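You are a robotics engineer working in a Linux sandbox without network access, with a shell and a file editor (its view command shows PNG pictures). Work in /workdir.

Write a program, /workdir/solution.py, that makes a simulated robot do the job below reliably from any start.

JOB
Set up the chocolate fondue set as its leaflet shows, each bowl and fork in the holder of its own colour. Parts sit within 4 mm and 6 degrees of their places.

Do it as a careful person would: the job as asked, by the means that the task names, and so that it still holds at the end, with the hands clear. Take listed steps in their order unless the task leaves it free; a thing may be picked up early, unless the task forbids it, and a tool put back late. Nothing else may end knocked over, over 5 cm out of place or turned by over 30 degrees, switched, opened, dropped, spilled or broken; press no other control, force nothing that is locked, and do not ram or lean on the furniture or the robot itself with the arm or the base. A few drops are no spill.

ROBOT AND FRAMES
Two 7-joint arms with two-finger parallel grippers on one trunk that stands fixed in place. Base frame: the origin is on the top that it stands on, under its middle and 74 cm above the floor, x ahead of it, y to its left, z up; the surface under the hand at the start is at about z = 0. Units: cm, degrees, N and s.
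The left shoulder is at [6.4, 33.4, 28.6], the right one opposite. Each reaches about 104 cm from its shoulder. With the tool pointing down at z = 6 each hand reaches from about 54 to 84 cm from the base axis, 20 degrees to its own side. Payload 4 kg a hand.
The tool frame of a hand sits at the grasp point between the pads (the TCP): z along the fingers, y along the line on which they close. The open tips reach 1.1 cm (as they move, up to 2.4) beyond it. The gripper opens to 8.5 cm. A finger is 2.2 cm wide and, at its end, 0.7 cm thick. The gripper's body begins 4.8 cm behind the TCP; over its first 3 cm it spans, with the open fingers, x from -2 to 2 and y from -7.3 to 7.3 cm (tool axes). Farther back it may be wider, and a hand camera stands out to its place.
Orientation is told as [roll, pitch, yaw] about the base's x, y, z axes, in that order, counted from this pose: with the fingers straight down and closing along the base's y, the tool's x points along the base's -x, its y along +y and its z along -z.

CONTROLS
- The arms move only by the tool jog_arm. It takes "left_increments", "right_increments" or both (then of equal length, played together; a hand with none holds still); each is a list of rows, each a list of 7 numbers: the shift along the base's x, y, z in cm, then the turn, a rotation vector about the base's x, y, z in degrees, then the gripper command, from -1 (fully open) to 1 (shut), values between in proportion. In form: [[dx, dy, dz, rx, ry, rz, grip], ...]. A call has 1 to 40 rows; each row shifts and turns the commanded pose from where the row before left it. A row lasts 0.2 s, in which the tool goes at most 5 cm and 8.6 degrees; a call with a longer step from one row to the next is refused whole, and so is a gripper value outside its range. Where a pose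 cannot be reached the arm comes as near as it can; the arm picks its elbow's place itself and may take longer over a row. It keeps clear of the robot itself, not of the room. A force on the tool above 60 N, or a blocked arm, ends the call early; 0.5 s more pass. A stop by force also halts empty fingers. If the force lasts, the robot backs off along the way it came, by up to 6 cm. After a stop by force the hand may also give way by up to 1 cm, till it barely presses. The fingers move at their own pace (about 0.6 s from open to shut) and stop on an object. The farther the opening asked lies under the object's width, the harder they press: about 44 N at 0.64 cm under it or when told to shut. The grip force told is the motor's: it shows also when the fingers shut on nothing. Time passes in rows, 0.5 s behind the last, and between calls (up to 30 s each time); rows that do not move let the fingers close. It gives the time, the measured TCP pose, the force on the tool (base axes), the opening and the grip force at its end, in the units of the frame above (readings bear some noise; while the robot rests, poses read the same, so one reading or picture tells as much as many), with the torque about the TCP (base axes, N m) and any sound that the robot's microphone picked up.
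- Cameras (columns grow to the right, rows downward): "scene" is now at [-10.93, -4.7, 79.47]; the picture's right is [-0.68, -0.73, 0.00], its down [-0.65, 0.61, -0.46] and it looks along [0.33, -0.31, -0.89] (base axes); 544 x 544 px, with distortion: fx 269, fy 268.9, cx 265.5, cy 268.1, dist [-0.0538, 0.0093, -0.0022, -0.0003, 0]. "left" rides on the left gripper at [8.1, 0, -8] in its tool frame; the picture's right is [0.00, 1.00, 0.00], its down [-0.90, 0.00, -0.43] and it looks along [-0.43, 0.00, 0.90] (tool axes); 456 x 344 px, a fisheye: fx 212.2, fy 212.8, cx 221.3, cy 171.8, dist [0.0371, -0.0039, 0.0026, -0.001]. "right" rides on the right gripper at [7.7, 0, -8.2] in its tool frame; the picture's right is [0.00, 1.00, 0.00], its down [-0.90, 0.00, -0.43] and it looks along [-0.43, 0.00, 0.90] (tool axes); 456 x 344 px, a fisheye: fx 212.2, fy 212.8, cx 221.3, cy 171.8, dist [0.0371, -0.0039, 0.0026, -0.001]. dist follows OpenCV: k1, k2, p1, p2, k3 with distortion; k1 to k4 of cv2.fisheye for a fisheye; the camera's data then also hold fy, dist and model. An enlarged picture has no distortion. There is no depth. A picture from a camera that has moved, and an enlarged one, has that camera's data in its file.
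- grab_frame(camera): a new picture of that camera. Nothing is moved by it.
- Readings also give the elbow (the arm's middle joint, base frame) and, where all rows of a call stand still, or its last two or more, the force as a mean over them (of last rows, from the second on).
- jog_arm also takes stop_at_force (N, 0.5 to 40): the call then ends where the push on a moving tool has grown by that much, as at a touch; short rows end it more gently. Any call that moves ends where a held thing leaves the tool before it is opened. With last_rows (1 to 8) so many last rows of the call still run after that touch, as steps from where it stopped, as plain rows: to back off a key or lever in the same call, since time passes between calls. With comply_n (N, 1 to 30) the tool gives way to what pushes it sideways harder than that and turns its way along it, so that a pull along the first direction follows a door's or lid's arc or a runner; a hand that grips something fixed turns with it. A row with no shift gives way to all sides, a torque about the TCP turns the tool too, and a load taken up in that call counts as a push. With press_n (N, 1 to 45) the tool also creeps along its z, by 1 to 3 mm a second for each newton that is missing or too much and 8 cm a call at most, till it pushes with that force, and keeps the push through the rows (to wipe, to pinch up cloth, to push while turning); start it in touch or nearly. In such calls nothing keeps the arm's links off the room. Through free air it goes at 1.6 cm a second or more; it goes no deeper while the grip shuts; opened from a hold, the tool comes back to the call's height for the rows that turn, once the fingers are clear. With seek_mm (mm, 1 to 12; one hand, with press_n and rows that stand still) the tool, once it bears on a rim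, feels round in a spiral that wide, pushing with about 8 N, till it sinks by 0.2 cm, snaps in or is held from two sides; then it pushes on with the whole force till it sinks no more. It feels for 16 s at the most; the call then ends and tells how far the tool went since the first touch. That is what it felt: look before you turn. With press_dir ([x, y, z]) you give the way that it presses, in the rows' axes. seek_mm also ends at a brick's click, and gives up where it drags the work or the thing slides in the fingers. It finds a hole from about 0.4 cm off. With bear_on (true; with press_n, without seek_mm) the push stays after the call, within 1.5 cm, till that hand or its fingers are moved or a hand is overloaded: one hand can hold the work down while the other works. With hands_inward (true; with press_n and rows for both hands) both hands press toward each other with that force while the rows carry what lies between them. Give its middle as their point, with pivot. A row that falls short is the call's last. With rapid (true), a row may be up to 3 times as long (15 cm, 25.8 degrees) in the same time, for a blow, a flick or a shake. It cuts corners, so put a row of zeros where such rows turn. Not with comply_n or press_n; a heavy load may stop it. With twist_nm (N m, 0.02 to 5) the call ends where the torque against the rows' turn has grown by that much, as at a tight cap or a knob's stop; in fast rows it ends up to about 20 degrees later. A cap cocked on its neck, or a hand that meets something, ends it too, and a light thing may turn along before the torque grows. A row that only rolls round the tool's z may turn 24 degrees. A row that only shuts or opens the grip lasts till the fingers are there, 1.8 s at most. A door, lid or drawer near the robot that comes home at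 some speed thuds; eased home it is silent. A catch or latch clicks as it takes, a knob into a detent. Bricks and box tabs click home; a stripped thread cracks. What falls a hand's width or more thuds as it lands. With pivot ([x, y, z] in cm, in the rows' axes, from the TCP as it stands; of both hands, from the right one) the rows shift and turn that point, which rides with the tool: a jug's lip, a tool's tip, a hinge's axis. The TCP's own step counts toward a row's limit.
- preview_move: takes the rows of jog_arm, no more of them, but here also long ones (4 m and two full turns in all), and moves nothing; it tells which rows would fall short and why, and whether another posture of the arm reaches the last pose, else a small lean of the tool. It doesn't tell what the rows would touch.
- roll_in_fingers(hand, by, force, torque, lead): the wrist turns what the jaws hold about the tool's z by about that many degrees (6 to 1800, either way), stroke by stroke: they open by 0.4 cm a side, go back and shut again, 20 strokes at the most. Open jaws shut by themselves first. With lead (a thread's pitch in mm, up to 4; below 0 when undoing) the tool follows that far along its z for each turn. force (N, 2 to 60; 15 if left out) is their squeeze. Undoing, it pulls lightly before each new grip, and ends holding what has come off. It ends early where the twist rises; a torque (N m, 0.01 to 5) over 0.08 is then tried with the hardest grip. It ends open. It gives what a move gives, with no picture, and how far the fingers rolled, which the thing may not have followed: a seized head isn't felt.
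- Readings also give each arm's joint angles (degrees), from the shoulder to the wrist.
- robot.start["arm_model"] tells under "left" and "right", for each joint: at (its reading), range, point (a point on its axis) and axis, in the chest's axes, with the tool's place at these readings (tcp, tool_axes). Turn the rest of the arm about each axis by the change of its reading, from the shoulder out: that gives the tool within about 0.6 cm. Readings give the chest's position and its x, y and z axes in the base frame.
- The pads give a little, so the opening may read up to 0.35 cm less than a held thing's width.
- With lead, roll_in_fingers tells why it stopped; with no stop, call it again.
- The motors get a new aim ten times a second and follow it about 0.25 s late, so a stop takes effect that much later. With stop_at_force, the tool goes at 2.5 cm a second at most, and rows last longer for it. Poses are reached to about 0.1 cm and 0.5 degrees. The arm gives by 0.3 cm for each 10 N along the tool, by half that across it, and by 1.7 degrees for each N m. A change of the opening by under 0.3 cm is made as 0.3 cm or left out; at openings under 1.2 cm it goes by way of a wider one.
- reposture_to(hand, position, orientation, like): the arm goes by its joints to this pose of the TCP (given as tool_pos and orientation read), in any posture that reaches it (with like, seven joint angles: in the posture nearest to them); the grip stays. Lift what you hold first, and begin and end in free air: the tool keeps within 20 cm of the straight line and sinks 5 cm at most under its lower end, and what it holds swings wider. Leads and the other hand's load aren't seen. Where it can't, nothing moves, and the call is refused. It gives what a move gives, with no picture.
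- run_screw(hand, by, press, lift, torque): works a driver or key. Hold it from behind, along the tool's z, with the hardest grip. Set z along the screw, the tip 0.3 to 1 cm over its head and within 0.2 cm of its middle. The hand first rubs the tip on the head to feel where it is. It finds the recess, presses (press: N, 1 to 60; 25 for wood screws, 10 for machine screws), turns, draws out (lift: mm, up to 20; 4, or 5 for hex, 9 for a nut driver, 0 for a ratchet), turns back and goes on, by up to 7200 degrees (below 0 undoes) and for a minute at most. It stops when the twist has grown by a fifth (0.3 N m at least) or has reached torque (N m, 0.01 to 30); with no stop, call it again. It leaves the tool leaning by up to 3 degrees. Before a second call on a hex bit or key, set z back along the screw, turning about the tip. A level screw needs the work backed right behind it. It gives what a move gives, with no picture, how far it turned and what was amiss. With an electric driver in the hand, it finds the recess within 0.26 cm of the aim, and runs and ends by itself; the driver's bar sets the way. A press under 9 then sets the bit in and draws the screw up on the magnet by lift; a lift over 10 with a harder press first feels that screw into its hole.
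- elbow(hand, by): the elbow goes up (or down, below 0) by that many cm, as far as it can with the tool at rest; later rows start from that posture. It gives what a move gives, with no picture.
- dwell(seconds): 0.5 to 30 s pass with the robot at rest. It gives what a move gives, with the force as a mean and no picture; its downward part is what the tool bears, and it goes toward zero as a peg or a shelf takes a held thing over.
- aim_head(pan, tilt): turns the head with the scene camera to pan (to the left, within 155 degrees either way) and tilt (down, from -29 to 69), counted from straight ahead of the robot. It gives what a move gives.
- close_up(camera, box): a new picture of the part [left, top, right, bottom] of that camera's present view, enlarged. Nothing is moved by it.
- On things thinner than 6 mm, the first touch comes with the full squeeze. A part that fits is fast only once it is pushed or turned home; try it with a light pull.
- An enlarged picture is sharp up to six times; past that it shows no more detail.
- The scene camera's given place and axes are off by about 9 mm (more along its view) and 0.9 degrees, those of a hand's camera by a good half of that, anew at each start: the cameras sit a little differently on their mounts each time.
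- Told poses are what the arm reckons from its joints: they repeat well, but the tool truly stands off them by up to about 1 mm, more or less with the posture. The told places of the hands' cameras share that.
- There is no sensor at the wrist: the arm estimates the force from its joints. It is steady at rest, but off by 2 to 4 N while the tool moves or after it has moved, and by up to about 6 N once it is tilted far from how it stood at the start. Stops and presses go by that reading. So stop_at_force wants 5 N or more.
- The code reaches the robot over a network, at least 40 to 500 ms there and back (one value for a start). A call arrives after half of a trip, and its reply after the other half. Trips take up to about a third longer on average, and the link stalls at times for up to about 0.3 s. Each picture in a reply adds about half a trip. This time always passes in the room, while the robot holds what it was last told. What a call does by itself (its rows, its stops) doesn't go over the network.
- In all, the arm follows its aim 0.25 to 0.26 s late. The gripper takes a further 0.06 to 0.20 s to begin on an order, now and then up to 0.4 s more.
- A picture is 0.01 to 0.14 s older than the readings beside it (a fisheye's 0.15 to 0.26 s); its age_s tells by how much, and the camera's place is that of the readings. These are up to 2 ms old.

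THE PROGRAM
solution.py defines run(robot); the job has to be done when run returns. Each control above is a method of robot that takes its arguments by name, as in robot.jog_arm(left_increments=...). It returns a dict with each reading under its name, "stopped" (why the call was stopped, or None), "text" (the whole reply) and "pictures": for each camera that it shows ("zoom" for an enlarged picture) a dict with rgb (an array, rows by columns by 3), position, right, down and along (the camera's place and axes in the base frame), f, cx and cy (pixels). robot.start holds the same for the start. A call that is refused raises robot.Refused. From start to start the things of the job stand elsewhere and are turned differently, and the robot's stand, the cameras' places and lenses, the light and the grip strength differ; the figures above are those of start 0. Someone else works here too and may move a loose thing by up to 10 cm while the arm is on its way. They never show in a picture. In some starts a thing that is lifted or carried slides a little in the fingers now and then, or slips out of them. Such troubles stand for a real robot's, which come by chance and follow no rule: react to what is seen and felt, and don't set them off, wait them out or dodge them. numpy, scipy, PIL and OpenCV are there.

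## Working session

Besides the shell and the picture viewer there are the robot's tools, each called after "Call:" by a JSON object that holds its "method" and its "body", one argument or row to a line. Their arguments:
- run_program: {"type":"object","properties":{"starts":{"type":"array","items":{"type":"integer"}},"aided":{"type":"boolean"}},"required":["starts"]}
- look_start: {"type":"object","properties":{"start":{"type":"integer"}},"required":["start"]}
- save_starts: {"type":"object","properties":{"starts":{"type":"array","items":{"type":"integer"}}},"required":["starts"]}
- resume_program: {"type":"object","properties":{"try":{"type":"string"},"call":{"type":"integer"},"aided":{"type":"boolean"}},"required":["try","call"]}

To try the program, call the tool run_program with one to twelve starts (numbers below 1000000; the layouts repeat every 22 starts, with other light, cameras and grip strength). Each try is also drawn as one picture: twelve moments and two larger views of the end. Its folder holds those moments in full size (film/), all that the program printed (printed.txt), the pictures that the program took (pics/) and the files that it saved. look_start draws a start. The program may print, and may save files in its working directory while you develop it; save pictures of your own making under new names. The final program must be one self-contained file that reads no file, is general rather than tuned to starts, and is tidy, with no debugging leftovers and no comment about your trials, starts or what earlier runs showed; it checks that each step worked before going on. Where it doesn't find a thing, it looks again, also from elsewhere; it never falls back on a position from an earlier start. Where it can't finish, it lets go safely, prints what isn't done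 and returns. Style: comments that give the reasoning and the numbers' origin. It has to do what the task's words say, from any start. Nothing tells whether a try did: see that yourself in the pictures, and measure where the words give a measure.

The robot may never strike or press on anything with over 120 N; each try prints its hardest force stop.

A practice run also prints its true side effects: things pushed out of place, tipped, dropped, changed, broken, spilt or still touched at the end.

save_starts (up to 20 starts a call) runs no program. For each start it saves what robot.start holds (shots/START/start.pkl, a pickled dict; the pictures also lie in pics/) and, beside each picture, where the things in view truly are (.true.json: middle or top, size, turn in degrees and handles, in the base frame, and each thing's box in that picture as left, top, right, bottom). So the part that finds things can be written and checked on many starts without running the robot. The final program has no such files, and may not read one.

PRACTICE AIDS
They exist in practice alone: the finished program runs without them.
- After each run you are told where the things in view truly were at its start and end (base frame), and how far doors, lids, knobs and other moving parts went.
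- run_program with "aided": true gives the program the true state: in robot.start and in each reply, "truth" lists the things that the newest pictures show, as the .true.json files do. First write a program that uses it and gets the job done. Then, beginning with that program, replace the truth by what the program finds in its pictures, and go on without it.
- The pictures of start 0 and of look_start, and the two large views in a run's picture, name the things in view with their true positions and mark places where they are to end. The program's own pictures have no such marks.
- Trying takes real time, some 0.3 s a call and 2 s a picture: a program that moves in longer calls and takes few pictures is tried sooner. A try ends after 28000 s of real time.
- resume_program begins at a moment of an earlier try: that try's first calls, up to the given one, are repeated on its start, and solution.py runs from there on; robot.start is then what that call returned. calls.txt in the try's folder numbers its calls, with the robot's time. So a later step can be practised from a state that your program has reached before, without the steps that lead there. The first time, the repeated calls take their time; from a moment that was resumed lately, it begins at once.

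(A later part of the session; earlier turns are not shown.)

```bash
cd /workdir; wc -l src/*.py dev/*.py; cat mk.sh; cat src/a_geometry.py src/b_set.py
```

```text
  171 src/a_geometry.py
  147 src/b_set.py
  217 src/c_vision.py
   63 src/d_hand.py
  197 src/e_arm.py
  340 src/f_job.py
   79 dev/ba.py
   23 dev/ba2.py
   20 dev/ba3.py
   17 dev/ba4.py
   29 dev/ba_board.py
   34 dev/cam.py
   47 dev/ex.py
   74 dev/hook.py
   35 dev/kin.py
   23 dev/lib.py
   12 dev/mont.py
   13 dev/rect.py
 1541 total
#!/bin/sh
cd /workdir; cat src/[a-z]_*.py > solution.py
[ "$1" = final ] || cat dev/hook.py >> solution.py
python3 -m py_compile solution.py && wc -l solution.py
"""Set up the chocolate fondue set in the order of its leaflet, with the right arm and its camera.

Every thing of the set is described by its circles and rods. That one description serves to find
the thing in pictures, to measure it on the table and in the hand, and to keep the hand clear of it.
Units are cm, degrees and N; sizes were measured on the set itself.
"""
from collections import namedtuple
from functools import lru_cache

import cv2
import numpy as np
from scipy.spatial.transform import Rotation

# ---------------------------------------------------------------------------------------- geometry

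UP = np.array([0.0, 0.0, 1.0])


def turn(x=0.0, y=0.0, z=0.0):
    """The matrix of a rotation vector in degrees."""
    return cv2.Rodrigues(np.radians([x, y, z]))[0]


def turn_vector(R):
    return Rotation.from_matrix(R).as_rotvec(degrees=True)


def ramp(value, low, high):
    return np.clip((value - low) / (high - low), 0, 1)


def span(half, step):
    return np.arange(-round(half / step), round(half / step) + 1) * step


def grid(*axes):
    """All combinations of the axes' values, the smallest first."""
    steps = np.stack(np.meshgrid(*axes, indexing='ij'), -1).reshape(-1, len(axes))
    return steps[np.argsort(np.abs(steps).sum(1), kind='stable')]


def unit(v):
    return v / (np.linalg.norm(v, axis=-1, keepdims=True) + 1e-12)


def heading(v):
    return np.degrees(np.arctan2(v[1], v[0]))


def angle_between(a, b):
    return np.degrees(np.arccos(np.clip(unit(a) @ unit(b), -1, 1)))


def wrap(degrees):
    return (degrees + 180) % 360 - 180


def swing(a, b):
    """The shortest turn that takes the direction a to b."""
    axis = np.cross(a, b)
    return turn(*unit(axis if axis.any() else np.roll(a, 1)) * angle_between(a, b))


def around(radius, z, count, x=0.0, y=0.0, first=0.0):
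    t = np.radians(first + np.arange(count) * 360 / count)
    return np.c_[x + radius * np.cos(t), y + radius * np.sin(t), np.full(count, float(z))]


class Pose:
    """A place and a turn. pose @ x carries points, a solid or a pose into the outer frame."""

    def __init__(self, p=(0, 0, 0), R=np.eye(3)):
        self.p, self.R = np.array(p, float), R

    def __matmul__(self, other):
        if isinstance(other, Pose):
            return Pose(self @ other.p, self.R @ other.R)
        if isinstance(other, Solid):
            return other._replace(pose=self @ other.pose)
        return np.asarray(other, float) @ self.R.T + self.p

    def inverse(self):
        return Pose(-self.p @ self.R, self.R.T)

    def shifted(self, by):
        return Pose(self.p + by, self.R)

    def nudged(self, step, frame):
        """Shifted by step[:3] and turned by step[3:], along and about the axes of a frame."""
        return frame @ Pose(step[:3], turn(*step[3:6])) @ frame.inverse() @ self

    @property
    def axis(self):
        return self.R[:, 2]


def between(a, b, share):
    """The pose at that share of the straight way from a to b."""
    return Pose(a.p + share * (b.p - a.p), turn(*share * turn_vector(b.R @ a.R.T)) @ a.R)


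def spun(degrees):
    return Pose(R=turn(z=degrees))


class Solid(namedtuple('Solid', 'pose half is_round')):
    """A box, or a cylinder along its z, by its half sizes."""

    def distance(self, points):
        q = np.abs((points - self.pose.p) @ self.pose.R)
        if self.is_round:
            q[..., 0], q[..., 1] = np.hypot(q[..., 0], q[..., 1]), 0
        q -= self.half
        return np.linalg.norm(np.maximum(q, 0), axis=-1) + np.minimum(q.max(-1), 0)

    def entry(self, eye, points):
        """At what share of the way to each point the line of sight enters the solid; inf if never."""
        start, ray = (eye - self.pose.p) @ self.pose.R, (points - eye) @ self.pose.R + 1e-9
        near, far = (-self.half - start) / ray, (self.half - start) / ray
        enter, leave = np.minimum(near, far).max(-1), np.maximum(near, far).min(-1)
        if self.is_round:
            a, b = (ray[..., :2] ** 2).sum(-1), ray[..., :2] @ start[:2]
            root = np.sqrt(np.maximum(b * b - a * (start[:2] @ start[:2] - self.half[0] ** 2), 0))
            enter, leave = np.maximum(enter, (-b - root) / a), np.minimum(leave, (root - b) / a)
        return np.where((enter < leave) & (leave > 0), enter, np.inf)

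    def grown(self, by):
        return self._replace(half=self.half + by)

    def skin(self, spacing):
        """Points on the surface, about that far apart."""
        x, y, z = (np.linspace(-h, h, int(np.ceil(2 * h / spacing)) + 1) for h in self.half)
        if self.is_round:
            count = max(6, int(2 * np.pi * self.half[0] / spacing))
            rings = [around(self.half[0], height, count) for height in z]
            caps = [around(self.half[0] / 2, height, count // 2) for height in z[[0, -1]]]
            return self.pose @ np.vstack(rings + caps)
        grid = np.stack(np.meshgrid(x, y, z), -1).reshape(-1, 3)
        return self.pose @ grid[(np.abs(grid) > self.half - 1e-6).any(1)]


def drum(radius, low, high, x=0.0, y=0.0):
    return Solid(Pose((x, y, (low + high) / 2)), np.array([radius, radius, (high - low) / 2]), True)


def block(xs, ys, zs):
    span = np.array([xs, ys, zs], float)
    return Solid(Pose(span.mean(1)), np.abs(span[:, 1] - span[:, 0]) / 2, False)


def bar(a, b, half_x, half_y=None):
    """A rod from a to b; with two half sizes it is a flat link."""
    a, b = np.array(a, float), np.array(b, float)
    half = np.array([half_x, half_y or half_x, np.linalg.norm(b - a) / 2])
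    return Solid(Pose((a + b) / 2, swing(UP, b - a)), half, half_y is None)


def gaps(points, solids, enough):
    """The least distance from the points to each solid, as far as it is under enough."""
    result = np.full(len(solids), float(enough))
    points = points[np.argsort(points[:, 2])]
    x, y, z = np.ascontiguousarray(points.T)
    for i, solid in enumerate(solids):
        middle, extent = solid.pose.p, np.abs(solid.pose.R) @ solid.half + enough
        low = slice(np.searchsorted(z, middle[2] + extent[2]))
        near = (np.abs(x[low] - middle[0]) < extent[0]) & (np.abs(y[low] - middle[1]) < extent[1])
        if near.any():
            result[i] = min(enough, solid.distance(points[low][near]).min())
    return result


# ------------------------------------------------------------------------------------ the fondue set

ALL, NEAR, FAR = 0, 1, -1    # the half of a circle that shows as an edge, seen from the camera
Circle = namedtuple('Circle', 'radius z side x y', defaults=(ALL, 0.0, 0.0))


class Shape:
    """A thing in its own frame: the origin is under its middle, z is up.

    solids: what it fills; circles and rods: what shows as edges; spots: (colour, points) pairs;
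    landmarks: (x, y, shape) of round features to search for; symmetry: the least turn that
    leaves it the same, 0 if it is round.
    """

    def __init__(self, solids=(), circles=(), rods=(), spots=(), landmarks=None, symmetry=0):
        self.solids, self.circles, self.rods, self.spots = solids, circles, rods, spots
        self.landmarks, self.symmetry = landmarks or [(0, 0, self)], symmetry

    def outline(self, eye=None):
        """Edge points and their directions as seen from an eye; without one, whole circles only."""
        points, along = [np.zeros((0, 3))], [np.zeros((0, 3))]
        for c in self.circles:
            out = around(1, 0, 16 if eye is None else int(16 + 14 * c.radius))
            ring = out * c.radius + (c.x, c.y, c.z)
            shown = np.full(len(out), c.side == ALL)
            if eye is not None:
                shown |= c.side * (unit(eye - ring) * out).sum(1) > 0.1
            points.append(ring[shown])
            along.append(np.cross(UP, out[shown]))
        for rod in self.rods if eye is not None else ():
            x, y, _ = rod.pose.inverse() @ eye
            radius, length = rod.half[0], rod.half[2]
            if np.hypot(x, y) > 1.5 * radius:
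                heights = np.linspace(-length, length, int(3 + 6 * length))
                for side in np.array([1, -1]) * np.arccos(radius / np.hypot(x, y)):
                    t = np.arctan2(y, x) + side
                    line = radius * np.array([np.cos(t), np.sin(t), 0]) + np.outer(heights, UP)
                    points.append(rod.pose @ line)
                    along.append(np.tile(rod.pose.axis, (len(line), 1)))
        points, along = np.vstack(points), np.vstack(along)
        for solid in self.solids if eye is not None else ():
            shown = (solid.entry(eye, points) > 1) | (solid.distance(points) < 0.1)
            points, along = points[shown], along[shown]
        return points, along


def column(low, high, x=0.0, y=0.0):
    return np.c_[np.full(5, x), np.full(5, y), np.linspace(low, high, 5)]


# The board's x points to its front edge, the one between the red and the green holder.
BOARD_TOP = 1.6
BOWL_HOLDERS = {'blue': (-7.5, -9.5), 'red': (7.5, -9.5), 'yellow': (-7.5, 9.5), 'green': (7.5, 9.5)}
FORK_TUBES = {'blue': (-1.9, -11.2), 'red': (1.9, -11.2), 'yellow': (-1.9, 11.2), 'green': (1.9, 11.2)}
LEG_SOCKETS = around(5.2, 0, 3, first=60)[:, :2]

# The rack's x points from the row of forks to the row of legs. The forks lean back by 3 degrees.
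RACK_TOP = 0.8
RACK_LEGS = [Pose((0, y, RACK_TOP)) for y in (-5, 0, 5)]
RACK_FORKS = {colour: Pose((-4.3, y, RACK_TOP), turn(y=-3))
              for colour, y in (('blue', -6.9), ('green', -2.3), ('yellow', 2.3), ('red', 6.9))}


def board_shape():
    solids = [block((-11, 11), (-13, 13), (0, BOARD_TOP - 0.05)), drum(2.85, BOARD_TOP, 2.1)]
    circles = [Circle(2.85, 2.1, FAR), Circle(2.85, BOARD_TOP, NEAR), Circle(2.45, BOARD_TOP, FAR),
               Circle(2.45, 1.95, NEAR)]
    rods, spots, landmarks = [], [], []
    for colour, (x, y) in BOWL_HOLDERS.items():
        solids.append(drum(3.15, BOARD_TOP, 2.2, x, y))
        circles += [Circle(3.15, 2.2, ALL, x, y), Circle(3.15, BOARD_TOP, NEAR, x, y),
                    Circle(2.75, BOARD_TOP, FAR, x, y)]
        spots.append((colour, around(2.95, 2.0, 12, x, y)))
        if colour != 'yellow':    # too like the wood to be searched for
            rim = Shape(circles=[Circle(2.95, 2.0)], spots=[(colour, around(2.95, 2.0, 12))])
            landmarks.append((x, y, rim))
    for colour, (x, y) in FORK_TUBES.items():
        solids.append(drum(0.785, BOARD_TOP, 7.6, x, y))
        circles.append(Circle(0.785, 7.6, ALL, x, y))
        rods.append(drum(0.785, 2.0, 7.3, x, y))
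        spots.append((colour, column(2.5, 7.0, x, y)))
    for x, y in LEG_SOCKETS:
        solids.append(drum(1.0, BOARD_TOP, 3.4, x, y))
        circles += [Circle(1.0, 3.4, FAR, x, y), Circle(1.0, BOARD_TOP, NEAR, x, y)]
        rods.append(drum(1.0, 1.9, 3.1, x, y))
    return Shape(solids, circles, rods, spots, landmarks, symmetry=360)


def bowl_shape(colour):
    return Shape([drum(2.7, 0, 3.2)], [Circle(2.7, 3.2), Circle(2.4, 3.2), Circle(2.7, 0.1, NEAR)],
                 [drum(2.7, 0.4, 2.9)], [(colour, around(2.5, 3.15, 12))])


def fork_shape(colour):
    return Shape([drum(0.6, 9.5, 15.5), drum(0.35, 0, 9.5)],
                 [Circle(0.6, 15.3, FAR), Circle(0.6, 9.6, NEAR)],
                 [drum(0.6, 9.9, 15.1), drum(0.2, 2.5, 8.7)], [(colour, column(10.2, 15.2))])


LEG = Shape([drum(0.6, 0, 7.5)], [Circle(0.6, 7.35, FAR), Circle(0.6, 0.15, NEAR)],
            [drum(0.6, 0.4, 7.1)], [('black', column(2.2, 7.0))])
CUP = Shape([drum(2.4, 0, 2.1)], [Circle(2.4, 2.1), Circle(2.0, 2.1), Circle(2.4, 0.1, NEAR)],
            [drum(2.4, 0.4, 1.8)], [('plain', around(1.5, 2.0, 8))])
TEA_LIGHT = Shape([drum(1.9, 0, 1.55)], [Circle(1.9, 1.55), Circle(1.9, 0.05, NEAR)],
                  [drum(1.9, 0.3, 1.3)], [('cream', around(1.2, 1.5, 8))])
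# The ring's sockets lie under its white dots.
RING = Shape([drum(6.4, 1.2, 1.8)] + [drum(1.1, 0, 1.2, x, y) for x, y in LEG_SOCKETS],
             [Circle(6.4, 1.8, FAR), Circle(6.4, 1.2, NEAR), Circle(3.5, 1.6, NEAR), Circle(3.5, 1.2, FAR)]
             + [Circle(0.5, 1.8, ALL, x, y) for x, y in LEG_SOCKETS],
             spots=[('black', around(4.2, 1.8, 6)), ('pale', around(5.2, 1.8, 3, first=60))],
             landmarks=[(0, 0, Shape(circles=[Circle(6.4, 1.5), Circle(3.5, 1.5)],
                                     spots=[('black', around(4.2, 1.8, 8))]))], symmetry=120)
# The pot's handle points along its x.
POT = Shape([drum(5.2, 2.0, 6.6), drum(4.2, 0, 2.0), bar((5.2, 0, 4.7), (9.9, 0, 4.7), 0.85)],
            [Circle(5.2, 6.6), Circle(4.8, 6.6)],
            [drum(5.2, 2.9, 6.2), bar((5.8, 0, 4.7), (9.5, 0, 4.7), 0.85)],
            [('orange', around(5.0, 6.6, 12)), ('orange', np.linspace((6.5, 0, 4.7), (9.4, 0, 4.7), 6))],
            landmarks=[(0, 0, Shape(circles=[Circle(5.2, 6.6), Circle(4.8, 6.6)],
                                    spots=[('orange', around(5.0, 6.6, 12))]))], symmetry=360)
LID = Shape([drum(5.3, 0, 0.83), drum(3.0, 0.83, 1.5), drum(1.1, 1.5, 3.6)],
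            [Circle(5.3, 0.83), Circle(1.1, 3.5, FAR)], [drum(1.1, 2.7, 3.3)],
            [('orange', np.vstack([around(4.3, 1.0, 8), around(2.5, 1.4, 4)]))])
# The leaflet is 42 cm wide and leans back by 26 degrees from its lower edge.
SHEET = Pose(R=turn(y=-26))
LEAFLET = Shape([SHEET @ block((-3, 0), (-21, 21), (0, 36))],
                rods=[SHEET @ bar(a, b, 0.01) for a, b in (((0, -21, 0.2), (0, 21, 0.2)),
                      ((0, -21, 0), (0, -21, 28)), ((0, 21, 0), (0, 21, 28)))])
BOARD = board_shape()
BOWLS = {colour: bowl_shape(colour) for colour in BOWL_HOLDERS}
FORKS = {colour: fork_shape(colour) for colour in FORK_TUBES}


def rack_shape(filled):
    """The rack; filled, its legs and forks count as part of it, which makes it easy to find."""
    solids = [block((-6.8, 2.5), (-9.5, 9.5), (0, RACK_TOP - 0.05))]
    solids += [drum(1.0, RACK_TOP, 2.0, *leg.p[:2]) for leg in RACK_LEGS]
    solids += [drum(0.8, RACK_TOP, 6.8, *fork.p[:2]) for fork in RACK_FORKS.values()]
    if not filled:
        return Shape(solids, symmetry=360)
    items = [(leg, LEG) for leg in RACK_LEGS] + [(RACK_FORKS[c], FORKS[c]) for c in FORKS]
    return Shape(solids + [pose @ solid for pose, shape in items for solid in shape.solids],
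                 rods=[pose @ shape.rods[0] for pose, shape in items],
                 spots=[(colour, pose @ points) for pose, shape in items for colour, points in shape.spots],
                 landmarks=[(*(RACK_FORKS[c] @ (12.7 * UP))[:2], Shape(spots=[(c, column(11, 16))]))
                            for c in FORKS], symmetry=360)
```

```bash
cd /workdir; cat src/c_vision.py src/d_hand.py
```

```text
# ------------------------------------------------------------------------------------------ seeing

# Hue, half width of the hue and least saturation, measured with the grey table top taken as white.
HUES = {'red': (4, 14, 0.4), 'orange': (23, 12, 0.35), 'yellow': (41, 14, 0.55),
        'green': (112, 55, 0.25), 'blue': (230, 35, 0.3)}
# Least brightness of things without a colour, the table top being 1.
GREYS = {'plain': 0.2, 'pale': 0.7, 'cream': 1.05}


class View:
    """One undistorted picture, with the poses of camera and tool, and the solids that block it."""

    def __init__(self, picture, camera, tool, screens, white):
        self.camera, self.tool, self.white, self.maps = camera, tool, white, {}
        self.f, self.centre = picture['f'], np.array([picture['cx'], picture['cy']])
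        self.rgb = np.asarray(picture['rgb'], np.float32) / 255
        self.size = np.array(self.rgb.shape[1::-1])
        # The root lifts edges between dark things to the level of those between bright ones.
        self.smooth = cv2.GaussianBlur(np.sqrt(self.rgb), (0, 0), 0.7)
        pixels = np.dstack(np.meshgrid(*(np.arange(1, n, 3) for n in self.size)))
        ends = camera @ np.dstack([(pixels - self.centre) / self.f, np.ones(pixels.shape[:2])])
        depth = np.min([solid.entry(camera.p, ends) for solid in screens], 0)
        self.free_depth = cv2.resize(depth, tuple(self.size), interpolation=cv2.INTER_NEAREST)

    def project(self, points, camera=None):
        camera = camera or self.camera
        local = (points - camera.p) @ camera.R
        return local[..., :2] / np.maximum(local[..., 2:], 1e-3) * self.f + self.centre

    def normals(self, points, along):
        x, y = np.moveaxis(unit(self.project(points + 0.01 * along) - self.project(points)), -1, 0)
        return np.stack([-y, x], -1)

    def sample(self, image, pixels):
        x, y = np.moveaxis(np.clip(np.rint(pixels), 0, self.size - 1).astype(int), -1, 0)
        return image[y, x]

    def scale(self, points):
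        """Pixels to a cm at the points."""
        return self.f / np.linalg.norm(points.reshape(-1, 3).mean(0) - self.camera.p)

    def shows(self, points, solids=()):
        pixels = self.project(points)
        shown = ((pixels > 4) & (pixels < self.size - 5)).all(-1)
        shown &= (points - self.camera.p) @ self.camera.axis < self.sample(self.free_depth, pixels)
        for solid in solids:
            shown[shown] = solid.entry(self.camera.p, points[shown]) > 1
        return shown

    def outline(self, shape, pose, others):
        """The edge points of a shape that this picture should show, in the shape's frame."""
        points, along = shape.outline(pose.inverse() @ self.camera.p)
        shown = self.shows(pose @ points, others)
        return points[shown], along[shown]

    def edge_field(self, pixels, normals, blur):
        """How strongly edges there have the given normal (1 at best, -1 across it), and any normal."""
        if blur not in self.maps:
            dx, dy = (cv2.Sobel(self.smooth, cv2.CV_32F, i, 1 - i, scale=1 / 8) for i in (1, 0))
            # With the angle doubled, light-to-dark and dark-to-light add up while grain cancels.
            doubled = np.dstack([(dx * dx - dy * dy).sum(2), (2 * dx * dy).sum(2)])
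            power = (dx * dx + dy * dy).sum(2, keepdims=True)
            self.maps[blur] = cv2.GaussianBlur(doubled / (power + 0.03 ** 2), (0, 0), blur)
        x, y = np.moveaxis(normals, -1, 0)
        a, b = np.moveaxis(self.sample(self.maps[blur], pixels), -1, 0)
        return a * (x * x - y * y) + b * 2 * x * y, np.hypot(a, b)

    def colour(self, name, pixels):
        """From 0 to 1, how well each pixel has the colour."""
        if name not in self.maps:
            hue, saturation, value = cv2.split(cv2.cvtColor(self.rgb / self.white, cv2.COLOR_RGB2HSV))
            if name in HUES:
                middle, width, least = HUES[name]
                match = ramp(np.abs(wrap(hue - middle)), width, width / 2)
                match *= ramp(saturation, least - 0.15, least + 0.1)
            elif name in GREYS:
                match = ramp(value, GREYS[name], GREYS[name] + 0.2) * ramp(saturation, 0.35, 0.25)
            else:
                match = ramp(value, 0.6, 0.45) * ramp(value * saturation, 0.2, 0.1)
            self.maps[name] = match
        return self.sample(self.maps[name], pixels)

    def nearest_edges(self, points, along, reach):
        """For each point the clearest edge of its direction within reach pixels, and if there is one."""
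        pixels, normals = self.project(points), self.normals(points, along)
        steps = np.arange(-reach - 1, reach + 1.01, 0.5)
        profile = 0
        for side in (-1, 0, 1):
            line = (pixels + side * normals[:, ::-1] * (1, -1))[:, None] + normals[:, None] * steps[:, None]
            profile += cv2.remap(self.smooth, line.astype(np.float32), None, cv2.INTER_CUBIC,
                                 borderMode=cv2.BORDER_REPLICATE) / 3
        slope = np.linalg.norm(profile[:, 2:] - profile[:, :-2], axis=2)
        before, here, after = slope[:, :-2], slope[:, 1:-1], slope[:, 2:]
        steps = steps[2:-2]
        aligned, strength = self.edge_field(line[:, 2:-2], normals[:, None], 1.0)
        peak = (here >= after) & (here > before) & (here > 0.02) & (aligned > 0.7 * strength)
        merit = np.where(peak, np.sqrt(here) * np.exp(-0.5 * (steps / (0.6 * reach)) ** 2), 0)
        best = np.arange(len(points)), merit.argmax(1)
        offset = steps[best[1]] + 0.25 * (before - after)[best] / ((before - 2 * here + after)[best] - 1e-9)
        return pixels + normals * offset[:, None], normals, merit[best] > 0


def fit(shape, pose, views, others, spread, frame=None, reaches=(6, 4, 2.5), seat_spread=()):
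    """Move a shape till its outline lies on the pictures' edges.

    spread: how far it may be off, as three shifts and three turns in the frame's axes. With
    seat_spread the camera's seat on the hand is fitted too, and the views are set right.
    Returns the pose and the share of the outline that lies on an edge.
    """
    frame = frame or Pose(pose.p)
    spread = np.r_[spread, seat_spread]
    cameras = [view.camera for view in views]

    def placed(x):
        seat = Pose(x[6:9], turn(*x[9:])) if seat_spread else Pose()
        return pose.nudged(x, frame), [camera @ seat for camera in cameras]

    def misses(x):
        now, eyes = placed(x)
        return np.concatenate([[]] + [
            ((views[i].project(now @ points, eyes[i]) - found) * normals).sum(1) / grain
            for i, points, found, normals, grain in matches])

    x = np.zeros(len(spread))
    for reach in reaches:
        now, matches, count = placed(x)[0], [], 0
        for i, view in enumerate(views):
            points, along = view.outline(shape, now, others)
            if len(points):
                # The shapes are true to about 0.4 mm; in near views that is more than a pixel.
                grain = max(1, 0.04 * view.scale(now @ points))
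                found, normals, good = view.nearest_edges(now @ points, along @ now.R.T, reach * grain)
                matches.append((i, points[good], found[good], normals[good], grain))
                count += len(points)
        for _ in range(4):
            miss = misses(x)
            slopes = np.stack([(misses(x + 1e-3 * e) - miss) / 1e-3 for e in np.eye(len(x))], 1)
            # Cauchy weights shut out foreign edges.
            weighted = slopes.T / (1 + (miss / max(0.5, reach / 5)) ** 2)
            x = x - np.linalg.solve(weighted @ slopes + np.diag(spread ** -2.0), weighted @ miss + x / spread ** 2)
        for view, camera in zip(views, placed(x)[1]):
            view.camera = camera
    return placed(x)[0], (np.abs(misses(x)) < 1).sum() / max(count, 30)


def colour_match(shape, poses, views, others):
    """For each pose, from 0 to 1, how well the shape's spots have their colours."""
    shares = []
    for colour, spots in shape.spots:
        points = np.array([pose @ spots for pose in poses])
        total, count = 0, 0
        for view in views:
            shown = view.shows(points, others)
            total += (view.colour(colour, view.project(points)) * shown).sum(1)
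            count += shown.sum(1)
        shares.append(total / np.maximum(count, 2))
    return np.mean(shares, 0)


def best_edge_match(shape, poses, views, others, tolerance):
    """Of poses near the first, the one whose outline runs along most edges, within tolerance cm."""
    total = np.zeros(len(poses))
    turns, places = np.array([pose.R.T for pose in poses]), np.array([pose.p for pose in poses])
    for view in views:
        points, along = shape.outline(poses[0].inverse() @ view.camera.p)
        free = np.ones(len(points), bool)
        for solid in others:
            free &= solid.entry(view.camera.p, poses[0] @ points) > 1
        keep = np.flatnonzero(free)[::1 + free.sum() // 200]
        if len(keep):
            points, along = points[keep] @ turns + places[:, None], along[keep] @ turns
            blur = np.ceil(0.5 * tolerance * view.scale(points[0]))
            aligned, _ = view.edge_field(view.project(points), view.normals(points, along), blur)
            total += (aligned * view.shows(points)).sum(1)
    return poses[total.argmax()]


def landmark_places(mark, places, views, others, count):
    """The few best of many places for a round feature that stands upright."""
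    rim, along = mark.outline()
    colour, spots = mark.spots[0]
    score, seen = np.zeros(len(places)), np.zeros(len(places))
    for view in views:
        shown = np.flatnonzero(view.shows(places + spots.mean(0), others))
        seen[shown] += 1
        match = view.colour(colour, view.project(places[shown, None] + spots)).mean(1)
        shown, match = shown[match > 0.15], match[match > 0.15]
        if len(rim):
            points = places[shown, None] + rim
            match *= view.edge_field(view.project(points), view.normals(points, along), 1.5)[0].mean(1)
        score[shown] += match
    score /= seen + 1    # one picture alone proves little
    best = []
    while len(best) < count and score.max(initial=0) > 0:
        best.append(places[score.argmax()])
        score[np.linalg.norm(places - best[-1], axis=1) < 1.5] = 0
    return best


ON_TABLE = (1.0, 1.0, 0.03, 0.03, 0.03, 5.0)


def search(shape, places, views, others):
    """Candidates (merit, pose) for an upright thing, the best first."""
    found = []
    for x, y, mark in shape.landmarks:
        for place in landmark_places(mark, places, views, others, 2 if len(shape.landmarks) > 1 else 5):
            poses = [Pose(place) @ spun(a) @ Pose((-x, -y, 0)) for a in np.arange(0, shape.symmetry or 1, 2.0)]
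            matches = colour_match(shape, poses, views, others)
            if matches.max() > 0.2:
                poses = [poses[matches.argmax()].shifted(s) for s in grid(span(0.6, 0.15), span(0.6, 0.15), [0])]
                pose = best_edge_match(shape, poses, views, others, 0.2)
                pose, edges = fit(shape, pose, views, others, ON_TABLE, reaches=(4, 2.5))
                found.append((edges * colour_match(shape, [pose], views, others)[0], pose))
    return sorted(found, key=lambda candidate: -candidate[0])


# ------------------------------------------------------------------------------- the arm and its hand

FULL_OPENING = 8.5
FINGERS_DOWN = np.diag([-1.0, 1.0, -1.0])
UPPER_ARM, FOREARM, HAND_LENGTH = 42.1, 31.4, 31.0    # from the arm model: joint to joint to TCP


def fingertip(opening):
    """How far the tips reach past the TCP: they swing on links of 5.75 cm, from 1.1 to 2.45."""
    return np.sqrt(5.75 ** 2 - (opening / 2 - 0.55) ** 2) - 3.3


def finger_solids(opening):
    """Pad, backing and links of both fingers, in the tool's frame."""
    h, tip = opening / 2, fingertip(opening)
    knuckle_y, knuckle_z = (np.interp(opening, (0, 2.1, 5.5, 8.5), v)
                            for v in ((5.0, 5.5, 6.0, 6.1), (-5.7, -6.3, -7.3, -8.2)))
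    solids = []
    for s in (1, -1):
        solids += [block((-1.1, 1.1), (s * h, s * (h + 0.7)), (tip - 3.75, tip)),
                   block((-0.9, 0.9), (s * (h + 0.7), s * (h + 1.35)), (tip - 4.3, tip - 0.6)),
                   bar((0, s * (h + 1.0), tip - 4.1), (0, s * (h + 2.8), tip - 5.1), 1.4, 0.7),
                   bar((0, s * (h + 2.4), tip - 4.9), (0, s * knuckle_y, knuckle_z), 1.4, 0.7),
                   bar((0, s * knuckle_y, knuckle_z), (0, s * 3.1, -8.4), 1.4, 0.7),
                   bar((0, s * (h + 0.7), tip - 4.4), (0, s * 1.3, -7.5), 1.95, 0.6)]
    return solids


HAND_BODY = [block((-2, 2), (-2.5, 2.5), (-8, -4.8)), block((-2, 2), (-4, 4), (-9.5, -7)),
             drum(3.9, -17, -8.5), drum(4.7, -HAND_LENGTH - 4, -17),
             block((-5.1, -2.8), (-1.6, 1.6), (-11.5, -7.9)),
             block((3.7, 9.7), (-1.5, 1.5), (-12, -7.7)),      # the camera on its stalk
             block((3.5, 7.8), (-4.5, 4.5), (-16.3, -13))]
FOREARM_POINTS = drum(4.7, 0, FOREARM).skin(4.0)


@lru_cache(maxsize=None)
def hand_points(opening):
    return np.vstack([s.skin(1.1) for s in finger_solids(opening)] + [s.skin(2.0) for s in HAND_BODY])


def fixed_solids(shoulder):
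    """The arm's own column and shoulder, and the mast of the scene camera."""
    x, y, z = shoulder
    return [drum(4.7, 0, z - 8, x, y), drum(6.0, z - 8, z + 6, x, y),
            drum(5.2, 0, 6), block((-5, 7.5), (-4, 4), (3, 12)), bar((3, 0, 8), (-9, 0, 78), 4.0)]


def camera_pose(picture):
    u, _, v = np.linalg.svd(np.array([picture['right'], picture['down'], picture['along']], float).T)
    return Pose(picture['position'], u @ v)


def tool_pose(readings, hand='right'):
    R = Rotation.from_euler('xyz', readings[hand + '_orientation'], degrees=True).as_matrix()
    return Pose(readings[hand + '_tool_pos'], R @ FINGERS_DOWN)


def leaning(yaw, tilt):
    """The tool's turn: tilt leans the fingers about their closing line, the way the camera looks."""
    return turn(z=yaw) @ turn(y=-tilt) @ FINGERS_DOWN
```

```bash
cd /workdir; cat src/e_arm.py
```

```text
class Setback(Exception):
    """A step did not work out; the part is looked for and the step is tried again."""


class Arm:
    """The right arm with its gripper and camera. It reaches the whole set alone."""

    def __init__(self, robot):
        start = robot.start
        self.robot, self.readings, self.lens = robot, start, start['pictures']['right']
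        self.aim, self.opening = tool_pose(start), FULL_OPENING
        joints = np.array(start['arm_model']['right']['point'])
        self.shoulder = np.r_[joints[0, :2], joints[1, 2]] + start['chest position']
        self.fixed = fixed_solids(self.shoulder)
        self.told_mounts = [self.aim.inverse() @ camera_pose(self.lens)]
        self.seat, self.white = Pose(), None    # the camera's offset from its told place; the table's colour

    # ---- reach

    def posture(self, tool):
        """Elbow and wrist with the elbow up, and the wrist's distance, bend and roll."""
        wrist = tool.p - HAND_LENGTH * tool.axis
        out = wrist - self.shoulder
        far = np.linalg.norm(out)
        along = (UPPER_ARM ** 2 - FOREARM ** 2 + far ** 2) / (2 * far)
        rise = np.sqrt(max(UPPER_ARM ** 2 - along ** 2, 0))
        elbow = self.shoulder + along * unit(out) + rise * unit(UP - out * out[2] / far ** 2)
        hinge = np.cross(tool.axis, wrist - elbow) @ tool.R
        roll = np.degrees(np.arctan2(-hinge[0], hinge[1]))
        return elbow, wrist, far, angle_between(wrist - elbow, tool.axis), roll

    def strain(self, tool):
        """0 for an easy pose, 1 or more at the limits.

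        The elbow folds to a wrist distance of 24.3 cm and stretches to 73; the wrist bends by 117
        degrees, is singular when straight, and rolls by 175, of which the elbow's swivel takes 30.
        """
        _, wrist, far, bend, roll = self.posture(tool)
        return max((29 - far) / 3.5, (far - 65) / 6, (22 - bend) / 12, (bend - 100) / 10, (abs(roll) - 110) / 35,
                   (20 - np.linalg.norm((wrist - self.shoulder)[:2])) / 6, 0)

    def body(self, tool, opening, load=np.zeros((0, 3))):
        """Points on the hand, on its load and round the forearm."""
        elbow, wrist = self.posture(tool)[:2]
        forearm = Pose(wrist, swing(UP, elbow - wrist)) @ FOREARM_POINTS
        return np.vstack([tool @ hand_points(opening), tool @ load, forearm])

    def polar(self, tool):
        """A pose as (radius, azimuth, height, yaw) round the arm's column, and its lean.

        The yaw counts from the camera being outside, where the last joint is in mid range.
        """
        out = tool.p - self.shoulder
        facing = heading(tool.R[:, 1]) - 90
        place = np.array([np.hypot(*out[:2]), heading(out), tool.p[2], wrap(facing - heading(out) - 180)])
        return place, turn(z=-facing) @ tool.R

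    def from_polar(self, place, lean):
        radius, azimuth, height, yaw = place
        return Pose(turn(z=azimuth) @ (radius, 0, height) + self.shoulder * (1, 1, 0),
                    turn(z=azimuth + yaw + 180) @ lean)

    def arch(self, end, height, bulge):
        """A way that rises to a height, swings round the column that much farther out, and sinks."""
        (a, lean_a), (b, lean_b) = self.polar(self.aim), self.polar(end)
        roll = self.readings['right_joint angles'][6]
        a[3] = roll + wrap(a[3] - roll)
        top_a, top_b = (np.array([v[0] + bulge, v[1], max(height, v[2]), v[3]]) for v in (a, b))
        corners = [(a, lean_a), (top_a, lean_a), (top_b, lean_b), (b, lean_b)]
        path = [self.aim]
        for (u, lean_u), (v, lean_v) in zip(corners, corners[1:]):
            lean = turn_vector(lean_v @ lean_u.T)
            dr, da, dz, dyaw = v - u
            length = np.linalg.norm([dr, np.radians(da) * max(u[0], v[0]), dz])
            count = int(np.ceil(max(length / 2.5, abs(da + dyaw) / 8, np.linalg.norm(lean) / 5) - 1e-6))
            path += [self.from_polar(u + s * (v - u), turn(*s * lean) @ lean_u)
                     for s in np.arange(1, count + 1) / max(count, 1)]
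        return path

    def route(self, end, solids, opening, load):
        """The lowest and shortest arch to a pose that keeps 2 cm from everything."""
        def room(path):
            return gaps(np.vstack([self.body(tool, opening, load) for tool in path]), solids, 2.0)

        needed = room([self.aim, end]) - 0.3
        allowed = max(1, self.strain(self.aim), self.strain(end)) + 0.05
        floor = min(self.aim.p[2], end.p[2])
        for rise, bulge in grid(np.arange(0, 45 - floor, 3.0), np.arange(0, 25, 4.0)):
            path = self.arch(end, floor + rise, bulge)
            if all(self.strain(tool) <= allowed for tool in path) and (room(path) >= needed).all():
                return path
        raise Setback('there is no free way')

    # ---- moving

    def jog(self, rows, **options):
        """Run rows of shift and turn; False if they ended early."""
        grip = 1 - 2 * self.opening / FULL_OPENING
        for first in range(0, len(rows), 40):
            self.readings = self.robot.jog_arm(
                right_increments=[[*map(float, row), grip] for row in rows[first:first + 40]], **options)
            if self.readings['stopped'] or 'out of reach' in self.readings['text']:
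                self.aim = self.tool
                return False
        return True

    @property
    def tool(self):
        return tool_pose(self.readings)

    def follow(self, path, pace=3.5, **options):
        """Run along poses at up to pace cm a row, easing in and out; False if it ended early."""
        path = [self.aim, *path]
        efforts = [max(np.linalg.norm(b.p - a.p) / pace, np.linalg.norm(turn_vector(b.R @ a.R.T)) / (2 * pace))
                   for a, b in zip(path, path[1:])]
        marks = np.cumsum([0, *efforts]) + 1e-9 * np.arange(len(path))
        ease = max(1.0, pace)    # rows to full speed, which makes 25 cm/s2
        speeds = np.ones(1)
        while speeds.sum() < marks[-1]:
            steps = np.arange(1, len(speeds) + 2)
            speeds = np.minimum(1, np.minimum(steps, steps[::-1]) / ease)
        rows, last = [], self.aim
        for at in np.interp(np.cumsum(speeds) / speeds.sum() * marks[-1], marks, np.arange(len(path))):
            i = min(int(at), len(path) - 2)
            pose = between(path[i], path[i + 1], at - i)
            rows.append(np.r_[pose.p - last.p, turn_vector(pose.R @ last.R.T)])
            last = pose
        self.aim = path[-1]
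        return self.jog(rows, **options)

    def move(self, *path, pace=2.0):
        if not self.follow(path, pace):
            raise Setback('the arm stopped short')

    def feel(self, end, pace):
        """Go on a straight line till something is touched; False if it was.

        The force reading errs by up to 4 N in motion, so 7 N is the lightest sure touch.
        """
        return self.follow([end], pace, stop_at_force=7)

    def set_opening(self, opening):
        self.opening = float(np.clip(opening, 0, FULL_OPENING))
        self.jog([np.zeros(6)])

    @property
    def width(self):
        return self.readings['right_grip_width']

    # ---- looking

    @property
    def told_mount(self):
        """The camera's told place on the tool; single readings scatter by 0.1 degrees."""
        mean = Rotation.from_matrix([mount.R for mount in self.told_mounts]).mean()
        return Pose(np.mean([mount.p for mount in self.told_mounts], 0), mean.as_matrix())

    def box_round(self, points):
        """The square of the fisheye picture that holds the points."""
        local = (self.aim @ self.told_mount @ self.seat).inverse() @ points
        angle = np.arctan2(np.hypot(local[:, 0], local[:, 1]), local[:, 2])
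        bent = angle * np.polyval([*self.lens['dist'][::-1], 1], angle ** 2)
        pixels = unit(local[:, :2]) * bent[:, None] * self.lens['f'] + (self.lens['cx'], self.lens['cy'])
        size = np.array(self.lens['rgb'].shape[1::-1])
        low, high = np.clip(pixels.min(0), 0, size), np.clip(pixels.max(0), 0, size)
        half = np.clip((high - low).max() / 2, 40, 140)    # sharp to six times, undistorted to 90 degrees
        middle = np.clip((low + high) / 2, half, size - half)
        return [int(v) for v in (*middle - half, *middle + half)]

    def look(self, *regions):
        """A view of each set of points; None stands for the wide view past the fingers."""
        # The arm creeps on after a move, and a picture is 0.25 s older than its told pose.
        self.readings = self.robot.dwell(seconds=0.8)
        views = []
        for points in regions:
            box = [int(self.lens['cx']) - 140, 0, int(self.lens['cx']) + 140, 250]
            reply = self.robot.close_up(camera='right', box=box if points is None else self.box_round(points))
            picture = reply['pictures']['zoom']
            told = camera_pose(picture)
            self.told_mounts.append(self.tool.inverse() @ told)
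            tool = told @ self.told_mount.inverse()
            screens = [tool @ solid.grown(0.2) for solid in finger_solids(self.width)] + self.fixed
            views.append(View(picture, told @ self.seat, tool, screens, self.white))
        return views


def park_left_arm(robot):
    """Swing the left arm about its own column till it points straight ahead, out of the way."""
    start = robot.start
    axis = np.array(start['arm_model']['left']['point'][0]) + start['chest position']
    out = (np.array(start['left_tool_pos']) - axis) * (1, 1, 0)
    count = int(abs(heading(out)) / 3.5) + 1    # 3.5 degrees keep a row under 5 cm at full reach
    step = -heading(out) / count
    places = [turn(z=i * step) @ out for i in range(count + 1)]
    robot.jog_arm(left_increments=[[*map(float, b - a), 0, 0, float(step), -1] for a, b in zip(places, places[1:])])
```

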